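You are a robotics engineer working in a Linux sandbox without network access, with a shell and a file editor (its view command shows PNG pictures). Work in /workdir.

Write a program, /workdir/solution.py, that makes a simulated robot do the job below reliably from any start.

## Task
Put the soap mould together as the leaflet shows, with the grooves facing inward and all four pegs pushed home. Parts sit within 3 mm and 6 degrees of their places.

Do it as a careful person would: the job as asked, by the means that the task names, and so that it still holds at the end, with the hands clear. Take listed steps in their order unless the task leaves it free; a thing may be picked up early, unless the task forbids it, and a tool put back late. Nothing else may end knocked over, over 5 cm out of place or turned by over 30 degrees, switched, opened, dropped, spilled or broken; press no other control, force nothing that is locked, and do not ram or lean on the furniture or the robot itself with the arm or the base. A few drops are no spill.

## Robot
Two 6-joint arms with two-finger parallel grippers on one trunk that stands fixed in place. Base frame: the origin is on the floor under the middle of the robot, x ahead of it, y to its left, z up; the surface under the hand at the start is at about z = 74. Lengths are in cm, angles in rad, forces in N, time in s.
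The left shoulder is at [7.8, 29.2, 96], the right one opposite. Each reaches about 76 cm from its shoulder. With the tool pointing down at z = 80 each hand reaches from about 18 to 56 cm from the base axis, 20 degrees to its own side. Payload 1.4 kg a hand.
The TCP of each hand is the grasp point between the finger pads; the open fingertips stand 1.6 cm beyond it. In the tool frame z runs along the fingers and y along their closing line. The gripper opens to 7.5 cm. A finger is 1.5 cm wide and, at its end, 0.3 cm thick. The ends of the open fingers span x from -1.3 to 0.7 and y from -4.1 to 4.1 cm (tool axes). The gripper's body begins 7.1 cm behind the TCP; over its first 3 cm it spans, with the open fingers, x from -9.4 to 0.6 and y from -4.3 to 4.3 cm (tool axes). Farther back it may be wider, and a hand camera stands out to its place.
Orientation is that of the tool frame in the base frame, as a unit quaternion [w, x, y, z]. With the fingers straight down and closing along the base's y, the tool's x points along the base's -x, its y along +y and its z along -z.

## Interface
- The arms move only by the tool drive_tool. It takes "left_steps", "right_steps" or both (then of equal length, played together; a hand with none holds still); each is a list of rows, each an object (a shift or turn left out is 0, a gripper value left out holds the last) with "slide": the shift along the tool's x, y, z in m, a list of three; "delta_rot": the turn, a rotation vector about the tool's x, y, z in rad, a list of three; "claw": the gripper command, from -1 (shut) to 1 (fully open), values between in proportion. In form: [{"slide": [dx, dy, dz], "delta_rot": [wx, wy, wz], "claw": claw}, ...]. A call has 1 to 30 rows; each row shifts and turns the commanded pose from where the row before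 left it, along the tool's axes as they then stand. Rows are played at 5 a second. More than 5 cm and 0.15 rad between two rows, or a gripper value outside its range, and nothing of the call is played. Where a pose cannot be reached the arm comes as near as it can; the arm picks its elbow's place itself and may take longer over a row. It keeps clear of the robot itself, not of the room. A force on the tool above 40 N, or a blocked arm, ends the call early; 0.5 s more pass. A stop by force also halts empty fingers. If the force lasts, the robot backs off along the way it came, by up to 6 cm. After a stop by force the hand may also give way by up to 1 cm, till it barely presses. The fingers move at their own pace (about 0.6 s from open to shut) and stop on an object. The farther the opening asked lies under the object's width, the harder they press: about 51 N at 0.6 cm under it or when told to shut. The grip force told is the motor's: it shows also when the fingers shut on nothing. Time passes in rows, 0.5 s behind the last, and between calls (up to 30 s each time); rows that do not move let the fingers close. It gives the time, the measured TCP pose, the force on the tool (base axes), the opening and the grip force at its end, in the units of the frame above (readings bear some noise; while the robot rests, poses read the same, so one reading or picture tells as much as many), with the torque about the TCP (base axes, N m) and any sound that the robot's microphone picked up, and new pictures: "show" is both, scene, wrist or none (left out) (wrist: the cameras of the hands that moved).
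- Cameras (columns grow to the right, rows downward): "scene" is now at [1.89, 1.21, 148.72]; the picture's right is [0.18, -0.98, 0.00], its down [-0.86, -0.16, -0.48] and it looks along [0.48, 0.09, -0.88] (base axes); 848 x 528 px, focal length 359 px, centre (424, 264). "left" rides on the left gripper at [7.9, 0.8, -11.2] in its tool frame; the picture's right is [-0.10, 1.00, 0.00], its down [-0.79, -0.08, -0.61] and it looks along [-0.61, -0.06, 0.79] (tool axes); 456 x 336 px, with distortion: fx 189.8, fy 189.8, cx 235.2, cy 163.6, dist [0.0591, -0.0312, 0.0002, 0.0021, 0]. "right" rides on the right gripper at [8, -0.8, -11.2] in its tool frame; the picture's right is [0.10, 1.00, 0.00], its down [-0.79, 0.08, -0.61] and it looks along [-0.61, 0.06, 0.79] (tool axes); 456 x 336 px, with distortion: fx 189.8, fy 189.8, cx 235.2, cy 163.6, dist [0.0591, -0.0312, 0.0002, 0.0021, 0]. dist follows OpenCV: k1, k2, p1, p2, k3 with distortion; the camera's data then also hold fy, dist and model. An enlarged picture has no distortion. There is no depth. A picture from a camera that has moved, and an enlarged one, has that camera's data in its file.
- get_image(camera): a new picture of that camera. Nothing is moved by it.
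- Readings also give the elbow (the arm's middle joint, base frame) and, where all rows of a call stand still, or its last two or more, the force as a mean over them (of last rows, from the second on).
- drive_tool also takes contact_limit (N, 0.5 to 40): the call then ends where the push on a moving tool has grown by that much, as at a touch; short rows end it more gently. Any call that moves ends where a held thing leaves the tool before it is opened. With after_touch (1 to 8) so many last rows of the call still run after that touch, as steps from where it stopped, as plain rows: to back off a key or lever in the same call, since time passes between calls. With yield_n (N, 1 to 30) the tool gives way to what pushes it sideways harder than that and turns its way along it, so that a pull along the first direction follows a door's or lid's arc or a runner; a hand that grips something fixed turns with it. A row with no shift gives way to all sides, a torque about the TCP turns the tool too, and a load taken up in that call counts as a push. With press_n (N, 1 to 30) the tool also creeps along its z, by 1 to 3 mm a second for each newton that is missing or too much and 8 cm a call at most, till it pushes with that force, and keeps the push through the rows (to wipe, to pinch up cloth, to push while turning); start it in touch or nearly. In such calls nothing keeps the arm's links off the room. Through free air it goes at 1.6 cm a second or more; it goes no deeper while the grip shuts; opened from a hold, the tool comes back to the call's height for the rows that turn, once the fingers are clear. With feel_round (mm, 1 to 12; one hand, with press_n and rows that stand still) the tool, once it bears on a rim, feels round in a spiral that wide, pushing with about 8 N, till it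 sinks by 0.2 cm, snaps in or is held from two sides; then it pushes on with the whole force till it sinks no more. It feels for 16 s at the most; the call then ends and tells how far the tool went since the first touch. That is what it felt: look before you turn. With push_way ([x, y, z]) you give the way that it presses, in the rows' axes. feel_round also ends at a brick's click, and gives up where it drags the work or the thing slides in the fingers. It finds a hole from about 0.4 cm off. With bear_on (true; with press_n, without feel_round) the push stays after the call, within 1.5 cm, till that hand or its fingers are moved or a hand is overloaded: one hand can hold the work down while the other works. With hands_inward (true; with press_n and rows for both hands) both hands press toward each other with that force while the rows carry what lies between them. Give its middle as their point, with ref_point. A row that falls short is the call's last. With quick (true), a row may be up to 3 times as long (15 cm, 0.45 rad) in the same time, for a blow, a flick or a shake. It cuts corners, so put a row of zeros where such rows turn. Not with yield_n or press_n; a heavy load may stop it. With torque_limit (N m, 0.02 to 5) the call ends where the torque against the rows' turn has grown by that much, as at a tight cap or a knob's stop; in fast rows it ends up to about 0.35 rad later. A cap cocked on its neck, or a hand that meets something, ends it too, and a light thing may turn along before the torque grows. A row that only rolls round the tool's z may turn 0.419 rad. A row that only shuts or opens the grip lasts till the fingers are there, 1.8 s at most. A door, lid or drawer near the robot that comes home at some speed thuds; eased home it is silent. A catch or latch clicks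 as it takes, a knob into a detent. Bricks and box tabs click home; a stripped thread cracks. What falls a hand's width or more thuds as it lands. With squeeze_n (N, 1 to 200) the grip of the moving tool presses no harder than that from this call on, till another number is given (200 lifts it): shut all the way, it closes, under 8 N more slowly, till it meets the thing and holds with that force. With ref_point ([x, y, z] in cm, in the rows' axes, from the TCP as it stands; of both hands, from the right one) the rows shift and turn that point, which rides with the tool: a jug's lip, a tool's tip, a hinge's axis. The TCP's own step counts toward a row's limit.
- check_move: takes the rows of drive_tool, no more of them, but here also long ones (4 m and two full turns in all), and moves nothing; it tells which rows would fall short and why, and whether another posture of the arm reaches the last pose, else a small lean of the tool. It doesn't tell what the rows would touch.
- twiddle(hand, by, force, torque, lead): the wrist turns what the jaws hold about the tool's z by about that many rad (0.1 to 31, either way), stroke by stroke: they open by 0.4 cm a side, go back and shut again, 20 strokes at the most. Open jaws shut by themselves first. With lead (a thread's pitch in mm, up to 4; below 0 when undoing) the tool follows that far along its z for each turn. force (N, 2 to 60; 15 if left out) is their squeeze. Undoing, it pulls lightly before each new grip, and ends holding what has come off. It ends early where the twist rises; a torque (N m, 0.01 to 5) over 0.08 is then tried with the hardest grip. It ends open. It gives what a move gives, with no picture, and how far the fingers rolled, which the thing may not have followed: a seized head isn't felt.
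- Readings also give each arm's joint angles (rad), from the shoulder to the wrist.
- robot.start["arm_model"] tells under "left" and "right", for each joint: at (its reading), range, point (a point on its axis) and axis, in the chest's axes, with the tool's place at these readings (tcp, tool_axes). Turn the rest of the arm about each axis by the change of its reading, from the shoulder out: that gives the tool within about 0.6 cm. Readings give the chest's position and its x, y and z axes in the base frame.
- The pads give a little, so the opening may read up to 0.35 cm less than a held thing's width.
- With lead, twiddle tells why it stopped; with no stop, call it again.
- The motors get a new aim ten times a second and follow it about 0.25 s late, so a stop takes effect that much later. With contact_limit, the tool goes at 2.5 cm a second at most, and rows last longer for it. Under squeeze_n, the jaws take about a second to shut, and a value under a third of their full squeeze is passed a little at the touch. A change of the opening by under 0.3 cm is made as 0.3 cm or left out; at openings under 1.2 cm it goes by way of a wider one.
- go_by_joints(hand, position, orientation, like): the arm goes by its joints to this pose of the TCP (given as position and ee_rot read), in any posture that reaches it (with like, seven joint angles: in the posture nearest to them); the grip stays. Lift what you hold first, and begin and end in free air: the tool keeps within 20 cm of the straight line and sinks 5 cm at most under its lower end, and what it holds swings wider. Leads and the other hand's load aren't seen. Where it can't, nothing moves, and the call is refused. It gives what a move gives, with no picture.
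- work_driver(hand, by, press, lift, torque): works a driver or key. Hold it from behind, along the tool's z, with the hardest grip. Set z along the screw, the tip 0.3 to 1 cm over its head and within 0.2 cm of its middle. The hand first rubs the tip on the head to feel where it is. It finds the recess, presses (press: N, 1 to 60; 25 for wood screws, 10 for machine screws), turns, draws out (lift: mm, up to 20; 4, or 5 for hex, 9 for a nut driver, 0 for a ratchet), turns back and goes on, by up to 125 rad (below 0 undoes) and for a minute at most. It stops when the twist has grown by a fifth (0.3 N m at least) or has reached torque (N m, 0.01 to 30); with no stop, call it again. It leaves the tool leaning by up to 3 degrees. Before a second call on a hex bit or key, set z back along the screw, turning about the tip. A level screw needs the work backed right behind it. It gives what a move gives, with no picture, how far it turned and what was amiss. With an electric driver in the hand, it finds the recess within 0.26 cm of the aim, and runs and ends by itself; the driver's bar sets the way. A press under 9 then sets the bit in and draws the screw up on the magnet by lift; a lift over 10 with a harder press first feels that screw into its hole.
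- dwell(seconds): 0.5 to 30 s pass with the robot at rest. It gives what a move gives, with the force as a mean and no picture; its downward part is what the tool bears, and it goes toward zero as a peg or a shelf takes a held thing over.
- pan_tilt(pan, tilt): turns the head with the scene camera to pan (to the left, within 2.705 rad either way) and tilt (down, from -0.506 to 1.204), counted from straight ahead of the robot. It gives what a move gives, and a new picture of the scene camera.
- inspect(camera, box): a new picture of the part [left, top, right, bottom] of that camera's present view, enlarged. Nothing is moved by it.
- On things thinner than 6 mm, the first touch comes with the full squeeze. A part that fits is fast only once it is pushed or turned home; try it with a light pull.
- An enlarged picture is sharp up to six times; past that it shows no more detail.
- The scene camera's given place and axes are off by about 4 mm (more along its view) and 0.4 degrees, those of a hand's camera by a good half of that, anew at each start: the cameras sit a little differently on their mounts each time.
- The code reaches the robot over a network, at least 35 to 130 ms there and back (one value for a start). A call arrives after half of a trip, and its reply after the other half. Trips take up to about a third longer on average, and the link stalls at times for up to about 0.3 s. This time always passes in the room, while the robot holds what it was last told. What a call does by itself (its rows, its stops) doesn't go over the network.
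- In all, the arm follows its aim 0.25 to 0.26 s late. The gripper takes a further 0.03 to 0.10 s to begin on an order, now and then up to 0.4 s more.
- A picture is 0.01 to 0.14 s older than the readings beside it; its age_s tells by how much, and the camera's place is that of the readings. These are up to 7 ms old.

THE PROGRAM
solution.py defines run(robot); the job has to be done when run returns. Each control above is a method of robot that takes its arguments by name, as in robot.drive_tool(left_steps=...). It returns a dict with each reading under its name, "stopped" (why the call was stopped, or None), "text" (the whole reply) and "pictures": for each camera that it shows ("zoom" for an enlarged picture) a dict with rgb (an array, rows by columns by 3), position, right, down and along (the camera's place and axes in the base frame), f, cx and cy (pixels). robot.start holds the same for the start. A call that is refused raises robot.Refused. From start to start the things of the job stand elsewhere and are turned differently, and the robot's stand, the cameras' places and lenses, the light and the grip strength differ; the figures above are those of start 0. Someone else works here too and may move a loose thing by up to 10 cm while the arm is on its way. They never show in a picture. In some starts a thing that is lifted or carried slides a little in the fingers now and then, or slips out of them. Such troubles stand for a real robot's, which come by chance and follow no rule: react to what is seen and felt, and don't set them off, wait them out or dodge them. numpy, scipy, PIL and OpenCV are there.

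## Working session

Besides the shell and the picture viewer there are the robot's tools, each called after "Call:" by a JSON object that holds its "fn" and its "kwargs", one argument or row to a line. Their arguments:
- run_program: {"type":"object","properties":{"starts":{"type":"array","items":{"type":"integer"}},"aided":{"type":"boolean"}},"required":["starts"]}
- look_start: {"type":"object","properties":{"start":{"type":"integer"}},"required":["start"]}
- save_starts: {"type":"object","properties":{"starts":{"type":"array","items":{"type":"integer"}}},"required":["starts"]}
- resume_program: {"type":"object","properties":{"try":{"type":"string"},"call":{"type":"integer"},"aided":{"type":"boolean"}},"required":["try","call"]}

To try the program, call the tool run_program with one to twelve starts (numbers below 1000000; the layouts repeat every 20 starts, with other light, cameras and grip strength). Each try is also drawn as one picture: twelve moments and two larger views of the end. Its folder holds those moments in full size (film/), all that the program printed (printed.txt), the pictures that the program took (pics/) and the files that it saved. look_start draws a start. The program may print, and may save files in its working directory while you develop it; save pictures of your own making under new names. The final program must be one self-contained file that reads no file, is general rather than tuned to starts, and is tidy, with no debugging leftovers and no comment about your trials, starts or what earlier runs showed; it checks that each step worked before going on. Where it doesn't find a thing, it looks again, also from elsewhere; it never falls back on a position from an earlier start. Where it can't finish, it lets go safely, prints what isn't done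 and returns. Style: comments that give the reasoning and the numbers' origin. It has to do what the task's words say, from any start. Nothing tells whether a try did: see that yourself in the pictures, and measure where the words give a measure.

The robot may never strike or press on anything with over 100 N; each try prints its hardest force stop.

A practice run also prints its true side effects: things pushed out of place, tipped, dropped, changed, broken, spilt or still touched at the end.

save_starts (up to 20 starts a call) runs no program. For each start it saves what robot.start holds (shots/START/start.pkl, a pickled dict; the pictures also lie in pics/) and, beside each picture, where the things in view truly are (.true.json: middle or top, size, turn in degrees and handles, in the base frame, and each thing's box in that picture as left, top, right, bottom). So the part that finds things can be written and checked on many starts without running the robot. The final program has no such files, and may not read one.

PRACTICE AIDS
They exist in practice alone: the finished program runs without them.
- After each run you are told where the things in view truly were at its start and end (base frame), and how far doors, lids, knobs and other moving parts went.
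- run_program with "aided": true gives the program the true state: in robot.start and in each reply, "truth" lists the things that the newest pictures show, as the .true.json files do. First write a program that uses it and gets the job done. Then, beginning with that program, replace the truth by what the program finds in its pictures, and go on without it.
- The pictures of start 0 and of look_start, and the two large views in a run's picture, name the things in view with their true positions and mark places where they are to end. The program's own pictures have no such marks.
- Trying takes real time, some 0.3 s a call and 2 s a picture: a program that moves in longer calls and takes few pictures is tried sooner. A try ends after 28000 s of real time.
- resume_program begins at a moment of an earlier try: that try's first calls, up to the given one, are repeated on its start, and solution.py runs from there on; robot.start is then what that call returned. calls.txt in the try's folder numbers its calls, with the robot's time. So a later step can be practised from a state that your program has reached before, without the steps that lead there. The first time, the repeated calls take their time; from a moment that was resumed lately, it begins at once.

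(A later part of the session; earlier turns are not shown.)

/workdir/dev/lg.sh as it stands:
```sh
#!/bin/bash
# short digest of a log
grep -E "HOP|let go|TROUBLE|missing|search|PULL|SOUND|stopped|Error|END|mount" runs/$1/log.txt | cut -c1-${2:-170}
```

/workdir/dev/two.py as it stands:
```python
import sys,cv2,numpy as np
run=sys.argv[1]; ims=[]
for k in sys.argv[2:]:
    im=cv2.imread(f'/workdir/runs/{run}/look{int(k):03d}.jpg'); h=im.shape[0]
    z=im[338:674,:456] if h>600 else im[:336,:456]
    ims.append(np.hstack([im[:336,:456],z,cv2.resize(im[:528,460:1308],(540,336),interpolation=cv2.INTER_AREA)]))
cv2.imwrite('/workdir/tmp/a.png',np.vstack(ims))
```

Call:
{"fn": "resume_program", "kwargs": {
  "try": "012_start0",
  "call": 358
}}

```text
start 0: the program ran to its end; ended at 841 s after 566 calls; force stops 0; side effects: none; picture: runs/014_start0/film.png
truly, at the start (base frame, cm): soap mould base middle [40.9, 15.8, 74.9], turned -87.0 degrees; mould end board middle [46.6, -6.4, 77.6], turned -92.0 degrees; mould side board middle [47.9, 38.0, 76.5], turned -1.0 degrees; long divider middle [51.6, 46.5, 77.1], turned -7.0 degrees; top batten middle [67.5, 7.7, 74.6], turned -96.0 degrees; mould end board middle [46.2, -11.4, 77.6], turned -87.0 degrees; mould side board middle [45.5, 41.5, 76.5], turned 0.0 degrees; long divider middle [52.2, 50.7, 77.1], turned -7.0 degrees; top batten middle [47.2, 65.2, 74.6], turned -32.0 degrees; short divider middle [37.8, -21.5, 77.1], turned -73.0 degrees; mould peg middle [61.2, -20.8, 78.2], turned -116.0 degrees; short divider middle [38.9, -25.0, 77.1], turned -73.0 degrees; mould peg middle [59.5, -24.1, 78.2], turned -116.0 degrees; short divider middle [40.0, -28.6, 77.1], turned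 -73.0 degrees; mould peg middle [57.9, -27.4, 78.2], turned -116.0 degrees; short divider middle [41.1, -32.1, 77.1], turned -73.0 degrees
truly, at the end (base frame, cm): soap mould base middle [39.0, 15.6, 74.9], turned -87.0 degrees; mould end board middle [38.3, 28.5, 78.8], turned 93.0 degrees; mould side board middle [47.1, 16.0, 78.3], turned -87.0 degrees; long divider middle [41.6, 15.7, 78.3], turned -87.0 degrees; top batten middle [59.9, 7.7, 74.6], turned -69.0 degrees; mould end board middle [39.7, 2.7, 78.8], turned -87.0 degrees; mould side board middle [30.8, 15.1, 78.3], turned 93.0 degrees; long divider middle [36.5, 15.4, 78.3], turned -87.0 degrees; top batten middle [47.2, 65.2, 74.6], turned -32.0 degrees; short divider middle [37.7, -21.0, 77.1], turned -73.0 degrees; mould peg middle [30.4, 2.3, 79.5], turned 18.0 degrees; short divider middle [38.8, -24.6, 77.1], turned -73.0 degrees; mould peg middle [49.0, 3.3, 79.5], turned -87.0 degrees; short divider middle [39.9, -28.1, 77.1], turned -73.0 degrees; mould peg middle [29.0, 27.9, 79.5], turned -147.0 degrees; short divider middle [38.7, 22.9, 78.3], turned -87.0 degrees
Trouble: the short divider 3 is not where it was
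Trouble: the short rack is not where it was
Trouble: the short rack is not where it was
Trouble: the short rack is not where it was
Trouble: the short rack is not where it was
Trouble: the short rack is not where it was
Trouble: the short rack is not where it was
Trouble: the short rack is not where it was
Trouble: the short rack is not where it was
Trouble: the short rack is not where it was
Trouble: the short rack is not where it was
Trouble: the short rack is not where it was
Trouble: the short rack is not where it was
Not done: short divider at (-7, 0), short divider at (-2, 0), short divider at (2, 0), batten at (0, -5), batten at (0, 5)
```

```bash
cd /workdir && dev/lg.sh 014_start0 130 | head -42; awk '/HOP long divider/{f=1} f' runs/014_start0/log.txt | grep -E "stage" | cut -c1-110 | head -50
```

```text
   1 HOP peg 4 right at 0, heading 0, pitch 20 -> peg at (-13, 9) 8.16 2
  60 let go peg 4 [ 0.00 -0.01  0.01 | 0.1 -0.1 -0.0]
  60 HOP peg 4 left at 0, heading 0, pitch 10 -> peg at (13, -9) 4.00 1
 118 let go peg 4 [-0.03 -0.02  0.01 | 0.4 -0.3 -0.0]
 119 HOP peg 3 right at 0, heading 0, pitch 20 -> peg at (-13, 9) 8.24 2
 172 let go peg 3 [ 0.01 -0.00  0.00 | 0.1  0.0 -0.0]
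 172 HOP peg 3 left at 0, heading 0, pitch 10 -> peg at (13, 9) 4.00 1
 236 let go peg 3 [-0.01 -0.01 -0.00 | 0.1  0.0 -0.0]
 236 HOP peg 2 right at 0, heading 0, pitch 25 -> peg at (-13, -9) 4.75 1
 288 let go peg 2 [ 0.02 -0.01  0.01 | 0.3  0.2 -0.0]
 288 HOP peg 1 right at 0, heading 0, pitch 30 -> peg at (-13, 9) 4.67 1
 337 let go peg 1 [-0.03  0.00  0.00 |-0.0 -0.3 -0.0]
 337 HOP long divider 2 left at 0, heading 0, pitch 15 -> long divider at (0, -3) 4.04 1
 397 let go long divider 2 [-0.03 -0.04 -0.00 |-0.5 -0.0 -0.0]
 397 HOP long divider 1 left at 0, heading 0, pitch 20 -> long divider at (0, 3) 4.16 1
 448 let go long divider 1 [-0.05 -0.00  0.00 |-0.6 -0.0  0.1]
 449 HOP short divider 1 right at 0, heading 0, pitch 25 -> short divider at (-7, 0) 8.38 2
 520 let go short divider 1 [ 0.03 -0.01 -0.01 | 0.6  0.0 -0.1]
 520 HOP short divider 1 left at 0, heading 0, pitch 10 -> short divider at (7, 0) 4.00 1
 590 let go short divider 1 [-0.08  0.03  0.01 |-0.2 -0.1 -0.1]
 590 HOP short divider 2 right at -1, heading 0, pitch 45 -> short divider at (2, 0) 6.96 1
 598 missing short divider 3 0.09 139 look 94
 598 TROUBLE the short divider 3 is not where it was
 608 search short rack True [38.93 -26.33 74.00] 16.62
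 609 HOP short divider 2 right at -1, heading 0, pitch 45 -> short divider at (2, 0) 6.96 1
 614 missing short rack 0.13 219 look 95
 614 TROUBLE the short rack is not where it was
 623 HOP short divider 2 right at -1, heading 0, pitch 45 -> short divider at (2, 0) 6.96 1
 627 missing short rack 0.12 218 look 96
 627 TROUBLE the short rack is not where it was
 635 HOP short divider 2 right at -1, heading 0, pitch 45 -> short divider at (2, 0) 6.96 1
 640 missing short rack 0.12 217 look 97
 640 TROUBLE the short rack is not where it was
 648 HOP short divider 2 right at -1, heading 0, pitch 45 -> short divider at (2, 0) 6.96 1
 653 missing short rack 0.13 218 look 98
 653 TROUBLE the short rack is not where it was
 661 HOP short divider 2 right at -1, heading 0, pitch 45 -> short divider at (2, 0) 6.97 1
 665 missing short rack 0.13 217 look 99
 665 TROUBLE the short rack is not where it was
 674 HOP short divider 2 right at -1, heading 0, pitch 45 -> short divider at (2, 0) 6.95 1
 678 missing short rack 0.12 217 look 100
 678 TROUBLE the short rack is not where it was
 374 stage 1 4.45 short 4.58 [ 0.02  0.09 -0.07 | 0.1  0.3  0.0] [-0.50 0.10 -0.20]
 377 stage 2 3.59 short 3.75 [-0.01  0.06 -0.08 | 0.1  0.4  0.0] [0.70 0.10 0.40]
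 379 stage 3 2.73 short 2.92 [-0.01  0.07 -0.11 | 0.1  0.4  0.0] [-1.40 0.40 0.00]
 381 stage 4 1.88 short 1.95 [ 0.03  0.04 -0.00 | 0.1  0.4  0.0] [-1.40 -0.80 -0.40]
 383 stage 5 1.02 short 1.09 [ 0.01 -0.01  0.00 | 0.1  0.4  0.0] [-0.70 -0.40 -0.10]
 385 stage 6 0.16 short 0.28 [-0.03  0.03 -0.04 | 0.1  0.4  0.0] [-0.60 0.40 -0.20]
 389 stage 7 -0.33 short 0.04 [-0.11  0.04 -0.31 | 0.1 -0.2  0.1] [-1.30 0.30 6.80]
 428 stage 1 4.45 short 4.48 [ 0.01  0.00  0.00 |-0.0 -0.2 -0.0] [0.80 -0.50 -0.30]
 431 stage 2 3.59 short 3.59 [ 0.02 -0.02  0.03 |-0.0 -0.2 -0.1] [1.70 0.10 -0.40]
 433 stage 3 2.73 short 2.82 [-0.05  0.02 -0.03 |-0.0 -0.2 -0.1] [-0.20 0.30 0.10]
 435 stage 4 1.88 short 1.88 [ 0.01 -0.05  0.01 |-0.1 -0.1 -0.1] [-0.20 -0.10 -0.20]
 437 stage 5 1.02 short 1.11 [-0.04 -0.03 -0.07 |-0.1 -0.1 -0.1] [0.10 0.70 -0.40]
 438 stage 6 0.16 short 0.17 [-0.04 -0.07  0.01 |-0.0 -0.0  0.1] [0.20 1.10 -1.50]
 442 stage 7 -0.33 short 0.07 [-0.16 -0.01 -0.32 |-0.0 -0.2 -0.0] [-0.30 1.10 8.30]
 491 stage 1 4.45 short 4.52 [-0.06  0.09 -0.02 |-0.1 -0.2  0.1] [1.30 0.80 0.70]
 495 stage 2 3.59 short 3.77 [-0.11  0.07 -0.11 |-0.2 -0.2 -0.0] [-0.10 -0.60 -0.80]
 498 stage 3 2.73 short 2.95 [-0.10  0.13 -0.16 |-0.1 -0.2  0.1] [-1.10 -0.80 0.20]
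 501 stage 4 1.88 short 2.05 [-0.12  0.11 -0.10 |-0.1 -0.2  0.1] [0.20 0.20 0.60]
 504 stage 5 1.02 short 1.33 [-0.22  0.12 -0.18 |-0.1 -0.4  0.1] [-0.60 0.00 -0.40]
 508 stage 6 0.16 short 0.34 [-0.16  0.12 -0.06 |-0.1 -0.4  0.1] [-0.60 -0.10 0.40]
 513 stage 7 -0.33 short -0.12 [-0.17  0.09 -0.08 |-0.0 -0.4 -0.1] [0.80 -1.20 0.70]
 565 stage 1 4.45 short 4.56 [-0.09 -0.00 -0.03 |-0.2 -0.5 -0.2] [-1.50 0.60 -0.80]
 567 stage 2 3.59 short 3.57 [-0.09  0.05  0.03 |-0.2 -0.0 -0.1] [1.00 -1.30 -0.90]
 569 stage 3 2.73 short 2.87 [-0.07  0.04 -0.11 |-0.1  0.1 -0.1] [-0.90 0.30 0.20]
 572 stage 4 1.88 short 1.95 [-0.02  0.05 -0.05 |-0.1  0.1 -0.1] [0.30 -0.40 0.00]
 575 stage 5 1.02 short 1.09 [-0.02  0.07 -0.04 |-0.1  0.2 -0.1] [2.00 -0.70 -0.50]
 577 stage 6 0.16 short 0.29 [-0.05  0.06 -0.11 |-0.1  0.1 -0.1] [-0.80 0.40 0.10]
 583 stage 7 -0.33 short 0.07 [-0.13 -0.06 -0.37 |-0.0 -0.1  0.1] [-2.40 -1.00 8.40]
```

```bash
cd /workdir && python dev/two.py 014_start0 94 95; awk '/HOP short divider 1 right/{f=1} f' runs/014_start0/log.txt | head -16 | cut -c1-190;  awk '/HOP short divider 2 right/{f=1} f' runs/014_start0/log.txt | head -6 | cut -c1-190
```

```text
 449 HOP short divider 1 right at 0, heading 0, pitch 25 -> short divider at (-7, 0) 8.38 2
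 454    move l 30 gap 1.92 by [-24.45 38.96 15.44] lag [-0.22 -0.38 -0.17 |-0.0 -0.1 -0.1] F [0, -2, -1] 
 457    move r 17 open 1.9 gap 1.85 by [27.43 22.37 -11.63] lag [-0.05  0.10  0.18 |-0.0 -0.0 -0.4] F [1, 0, 0] 
 458    look 76 r un 210 sup 0.58 0.63 low 0.43 hand [ 0.67 -0.67 -0.68 |-0.1  0.9 -0.1] short rack [-0.01 -0.01 -0.00 |-0.0  0.0  0.0] 0.43
 459    move r 3 gap 1.85 by [0.75 0.74 -5.39] lag [-0.02  0.13  0.23 | 0.1  0.0  0.2] F [0, 0, 0] 
 461    look 77 r un 6 sup 0.56 0.62 low 0.45 hand [-0.00 -0.05 -0.04 | 0.0  0.1 -0.0] short rack [-0.00  0.00 -0.00 |-0.0  0.0 -0.0] 0.45
 462    move r 4 gap 1.85 by [0.82 0.16 -3.30] lag [-0.04  0.16  0.16 |-0.1 -0.3  0.4] F [-2, 0, 2] 
 463    look 78 r un 3 sup 0.49 0.60 low 0.42 hand [-0.02  0.00 -0.03 | 0.1 -0.1 -0.0] short rack [-0.01  0.00 -0.00 |-0.0  0.0  0.0] 0.42
 465    move r 2 open 0.0 gap 0.41 by [0.04 -0.16 -0.16] lag [-0.07  0.19  0.15 | 0.0 -0.2  0.1] F [0, 0, 1] 
 467    move r 4 gap 0.41 by [0.06 -0.06 2.08] lag [-0.14  0.14  0.07 |-0.1  0.1 -0.1] F [0, 0, 0] 
 473    move r 21 gap 0.41 by [-2.02 40.28 8.47] lag [-0.09  0.15  0.17 | 0.2  0.0  0.3] F [-2, -3, -1] 
 476    look 79 r un 49 sup 0.51 0.60 0.52 0.43 low 0.28 hand [ 0.96  0.65  0.20 | 1.2  1.3 -0.8] grasp [-0.08  0.06  0.27 | 0.0  0.5 -0.2] 0.48
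 478    move r 2 gap 0.41 by [0.77 -0.91 -2.86] lag [-0.24  0.13  0.07 | 0.0  0.0  0.1] F [2, 3, 0] 
 481    look 80 r un 4 sup 0.51 0.55 0.47 0.43 low 0.33 hand [ 0.03 -0.05  0.04 | 0.1  0.0 -0.1] grasp [ 0.04 -0.02  0.08 | 0.2  0.2 -0.1] 0.46
 483    move r 2 gap 0.41 by [0.24 -0.08 -0.64] lag [-0.21  0.15  0.20 |-0.2  0.3  0.2] F [-1, -2, 1] 
 485    look 81 r un 0 sup 0.51 0.55 0.45 0.43 low 0.34 hand [-0.09 -0.02 -0.06 |-0.0 -0.0  0.0] grasp [-0.03  0.04  0.05 |-0.0  0.1  0.1] 0.47
 590 HOP short divider 2 right at -1, heading 0, pitch 45 -> short divider at (2, 0) 6.96 1
 594    move l 20 gap 1.90 by [-26.11 32.69 15.14] lag [-0.38 -0.26 -0.16 | 0.0  0.3  0.3] F [0, 1, 0] 
 597    move r 18 open 1.9 gap 1.90 by [26.92 25.97 -11.50] lag [-0.04  0.20  0.11 | 0.1 -0.0 -0.2] F [1, 0, 0] 
 598 missing short divider 3 0.09 139 look 94
 598 TROUBLE the short divider 3 is not where it was
 598 STATE 792 open ['short divider at (-7, 0)'] 3
```

View /workdir/tmp/a.png

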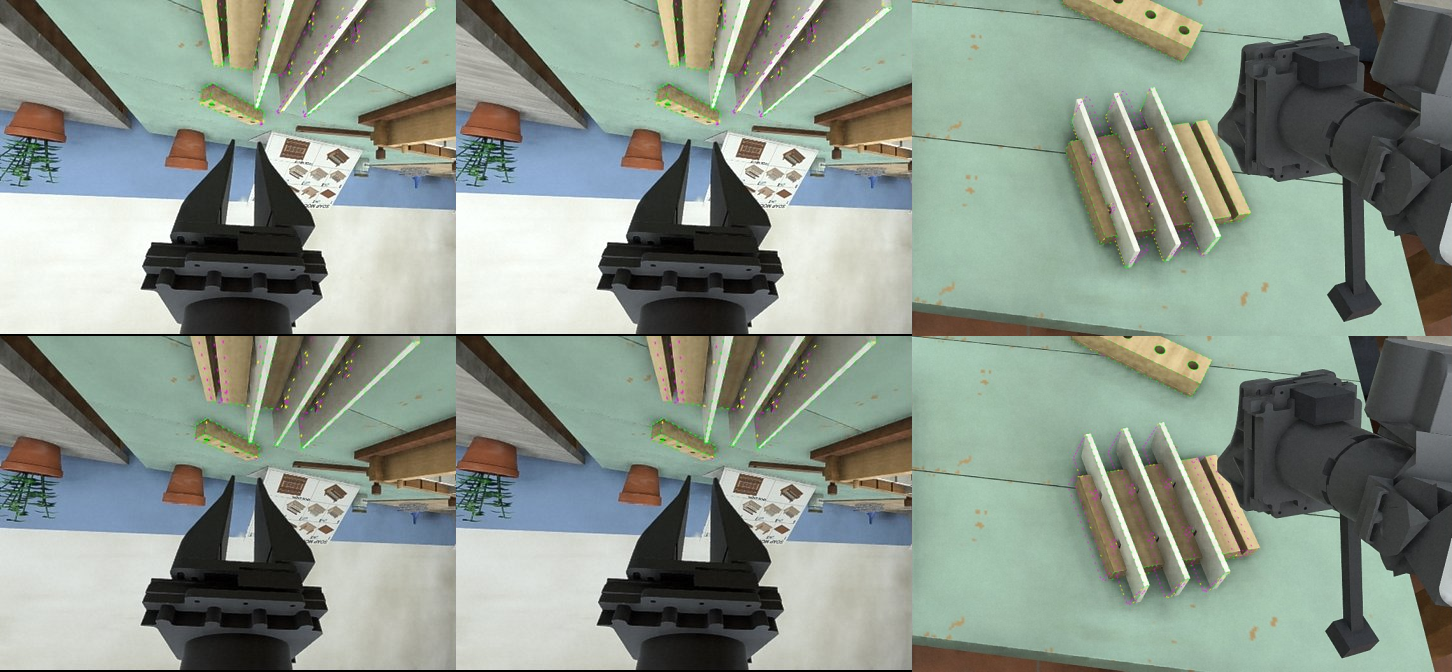

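View /workdir/runs/014_start0/look081.jpg

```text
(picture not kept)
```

```bash
cd /workdir && awk '/look 81 /{f=1} f' runs/014_start0/log.txt | grep -v stage | head -16 | cut -c1-190; grep -E "grasp" runs/014_start0/log.txt | awk '$7>15 || $6>15' | sed 's/.*look/look/; s/sup.*grasp/grasp/' | cut -c1-100
```

```text
 485    look 81 r un 0 sup 0.51 0.55 0.45 0.43 low 0.34 hand [-0.09 -0.02 -0.06 |-0.0 -0.0  0.0] grasp [-0.03  0.04  0.05 |-0.0  0.1  0.1] 0.47
 488    move r 4 gap 0.41 by [0.17 -0.20 -1.15] lag [-0.15  0.22  0.20 |-0.1 -0.1  0.1] F [1, 1, 1] 
 491    look 82 r un 1 sup 0.54 0.58 0.49 0.43 low 0.37 hand [-0.00 -0.05  0.02 | 0.0 -0.1  0.0] grasp [-0.02 -0.00  0.04 |-0.0  0.0 -0.0] 0.51
 495    move r 4 gap 0.41 by [0.07 -0.18 -1.01] lag [-0.06  0.16  0.26 | 0.0 -0.1  0.2] F [0, -1, -1] 
 498    move r 4 gap 0.41 by [0.06 -0.16 -1.12] lag [-0.10  0.22  0.30 |-0.0 -0.1  0.1] F [-1, -1, 0] 
 501    move r 4 gap 0.41 by [0.10 -0.22 -1.16] lag [-0.05  0.20  0.26 |-0.0 -0.1  0.1] F [0, 0, 1] 
 504    move r 4 gap 0.41 by [0.05 -0.20 -1.11] lag [ 0.00  0.22  0.37 |-0.0 -0.2  0.1] F [-1, 0, 0] 
 508    move r 4 gap 0.41 by [-0.00 -0.22 -1.23] lag [ 0.00  0.22  0.24 |-0.0 -0.2  0.1] F [-1, 0, 0] 
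 510    move r 2 gap 0.41 by [-0.00 -0.22 -0.73] lag [ 0.00  0.23  0.22 |-0.1 -0.2  0.2] F [1, -1, 1] 
 513    look 83 r un 5 sup 0.46 0.49 0.40 0.38 low 0.26 hand [-0.03 -0.07 -0.01 | 0.0  0.0 -0.0] grasp [ 0.01  0.03 -0.03 | 0.1 -0.0  0.1] 0.73
 516    move r 1 gap 0.41 by [0.11 -0.09 -0.16] lag [-0.08  0.15  0.12 |-0.2 -0.0  0.1] F [1, 2, -1] 
 518    move r 2 open 1.9 gap 1.90 by [0.08 -0.15 -0.12] lag [-0.04  0.26  0.25 |-0.0 -0.0  0.1] F [0, 0, -1] 
 519    move r 4 gap 1.90 by [-0.78 -0.14 2.88] lag [ 0.03  0.21  0.01 |-0.2 -0.0  0.3] F [0, 0, -2] 
 520    look 84 r un 3 sup 0.54 0.46 low 0.36 hand [-0.07 -0.08  0.15 | 0.3 -0.0  0.2] base [ 0.01 -0.01 -0.00 | 0.0 -0.0 -0.0] 0.65
 520 let go short divider 1 [ 0.03 -0.01 -0.01 | 0.6  0.0 -0.1]
 520 STATE 740 open ['short divider at (-2, 0)'] 3
look 6 r un 87 grasp [-0.07  0.02  0.02 |-0.2  0.7  0.0] 0.38
look 7 r un 6 grasp [-0.03  0.02  0.01 |-0.0  0.1  0.0] 0.37
look 8 r un 1 grasp [-0.00  0.00  0.02 | 0.2 -0.0 -0.0] 0.31
look 9 r un 1 grasp [ 0.01  0.00 -0.02 | 0.1  0.6 -0.0] 0.33
look 10 r un 3 grasp [ 0.00 -0.00 -0.01 |-0.0 -0.3  0.0] 0.16
look 15 l un 57 grasp [ 0.01  0.02  0.04 |-0.0  0.8  0.0] 0.39
look 16 l un 5 grasp [-0.01  0.02 -0.01 | 0.1 -0.0 -0.0] 0.34
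look 17 l un 1 grasp [-0.02 -0.02 -0.02 | 0.1  0.2 -0.0] 0.31
look 18 l un 1 grasp [-0.00 -0.00 -0.01 |-0.1 -0.1  0.0] 0.29
look 19 l un 3 grasp [-0.00 -0.00 -0.01 |-0.0  0.2  0.0] 0.11
look 24 r un 75 grasp [-0.02  0.04 -0.02 |-0.2  0.6  0.0] 0.43
look 25 r un 6 grasp [ 0.01 -0.01 -0.06 | 0.2  0.1 -0.0] 0.37
look 26 r un 1 grasp [-0.03 -0.01  0.02 | 0.1 -0.7 -0.0] 0.30
look 27 r un 1 grasp [ 0.03 -0.02  0.01 | 0.1  0.5 -0.0] 0.30
look 28 r un 3 grasp [ 0.01  0.02  0.00 |-0.2  0.1  0.0] 0.15
look 33 l un 115 grasp [-0.01  0.00 -0.00 | 0.1  0.7 -0.0] 0.51
look 34 l un 6 grasp [ 0.01  0.01 -0.04 | 0.1  0.0 -0.0] 0.33
look 35 l un 1 grasp [ 0.00 -0.00 -0.00 | 0.0  0.1 -0.0] 0.28
look 36 l un 1 grasp [-0.02 -0.01 -0.00 | 0.1 -0.2 -0.0] 0.26
look 37 l un 3 grasp [ 0.03 -0.01 -0.00 |-0.1  0.1  0.0] 0.11
look 43 r un 44 grasp [ 0.06  0.03  0.02 |-0.5  0.4  0.1] 0.47
look 44 r un 5 grasp [ 0.00 -0.01  0.03 | 0.1  0.1 -0.0] 0.46
look 45 r un 1 grasp [ 0.03 -0.01 -0.02 |-0.0 -0.2  0.0] 0.46
look 46 r un 1 grasp [-0.01  0.05 -0.01 |-0.2 -0.0  0.0] 0.39
look 47 r un 3 grasp [ 0.01 -0.01  0.00 | 0.0  0.1 -0.0] 0.22
look 52 r un 89 grasp [ 0.02  0.02 -0.07 |-0.0  1.0  0.0] 0.45
look 53 r un 6 grasp [ 0.01 -0.01  0.01 | 0.1 -0.1 -0.0] 0.43
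look 54 r un 1 grasp [ 0.00  0.01  0.01 |-0.1 -0.7  0.0] 0.40
look 55 r un 1 grasp [-0.01 -0.00 -0.03 |-0.0  0.0  0.0] 0.40
look 56 r un 3 grasp [ 0.02  0.02 -0.01 |-0.0 -0.0  0.0] 0.26
look 61 l un 63 grasp [-0.11 -0.02 -0.03 |-0.8  0.2  0.1] 0.54
look 62 l un 4 grasp [ 0.01 -0.02 -0.02 |-0.1 -0.2  0.0] 0.51
look 63 l un 1 grasp [-0.01  0.02 -0.02 |-0.0 -0.0  0.0] 0.48
look 64 l un 1 grasp [ 0.02 -0.02  0.04 | 0.1  0.1  0.0] 0.45
look 65 l un 5 grasp [-0.02  0.01  0.01 | 0.2 -0.3  0.1] 0.33
look 70 l un 69 grasp [ 0.00 -0.02 -0.06 |-0.7  0.1  0.1] 0.40
look 71 l un 4 grasp [-0.01  0.01 -0.02 |-0.0 -0.0  0.1] 0.43
look 72 l un 1 grasp [ 0.02  0.03 -0.03 |-0.0 -0.2 -0.1] 0.42
look 73 l un 1 grasp [-0.02 -0.02  0.02 |-0.0  0.1  0.0] 0.40
look 74 l un 5 grasp [-0.02 -0.01 -0.00 | 0.2 -0.1  0.0] 0.37
look 79 r un 49 grasp [-0.08  0.06  0.27 | 0.0  0.5 -0.2] 0.48
look 80 r un 4 grasp [ 0.04 -0.02  0.08 | 0.2  0.2 -0.1] 0.46
look 81 r un 0 grasp [-0.03  0.04  0.05 |-0.0  0.1  0.1] 0.47
look 82 r un 1 grasp [-0.02 -0.00  0.04 |-0.0  0.0 -0.0] 0.51
look 83 r un 5 grasp [ 0.01  0.03 -0.03 | 0.1 -0.0  0.1] 0.73
look 88 l un 21 grasp [-0.05 -0.01 -0.13 |-0.5 -0.0 -0.0] 0.45
look 89 l un 3 grasp [ 0.00  0.01 -0.02 | 0.1 -0.1  0.0] 0.39
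look 90 l un 1 grasp [ 0.01  0.00 -0.03 |-0.0  0.0 -0.0] 0.40
look 91 l un 1 grasp [ 0.01 -0.01 -0.01 | 0.0 -0.1 -0.0] 0.37
look 92 l un 5 grasp [-0.01  0.00  0.01 |-0.0 -0.0  0.0] 0.44
```

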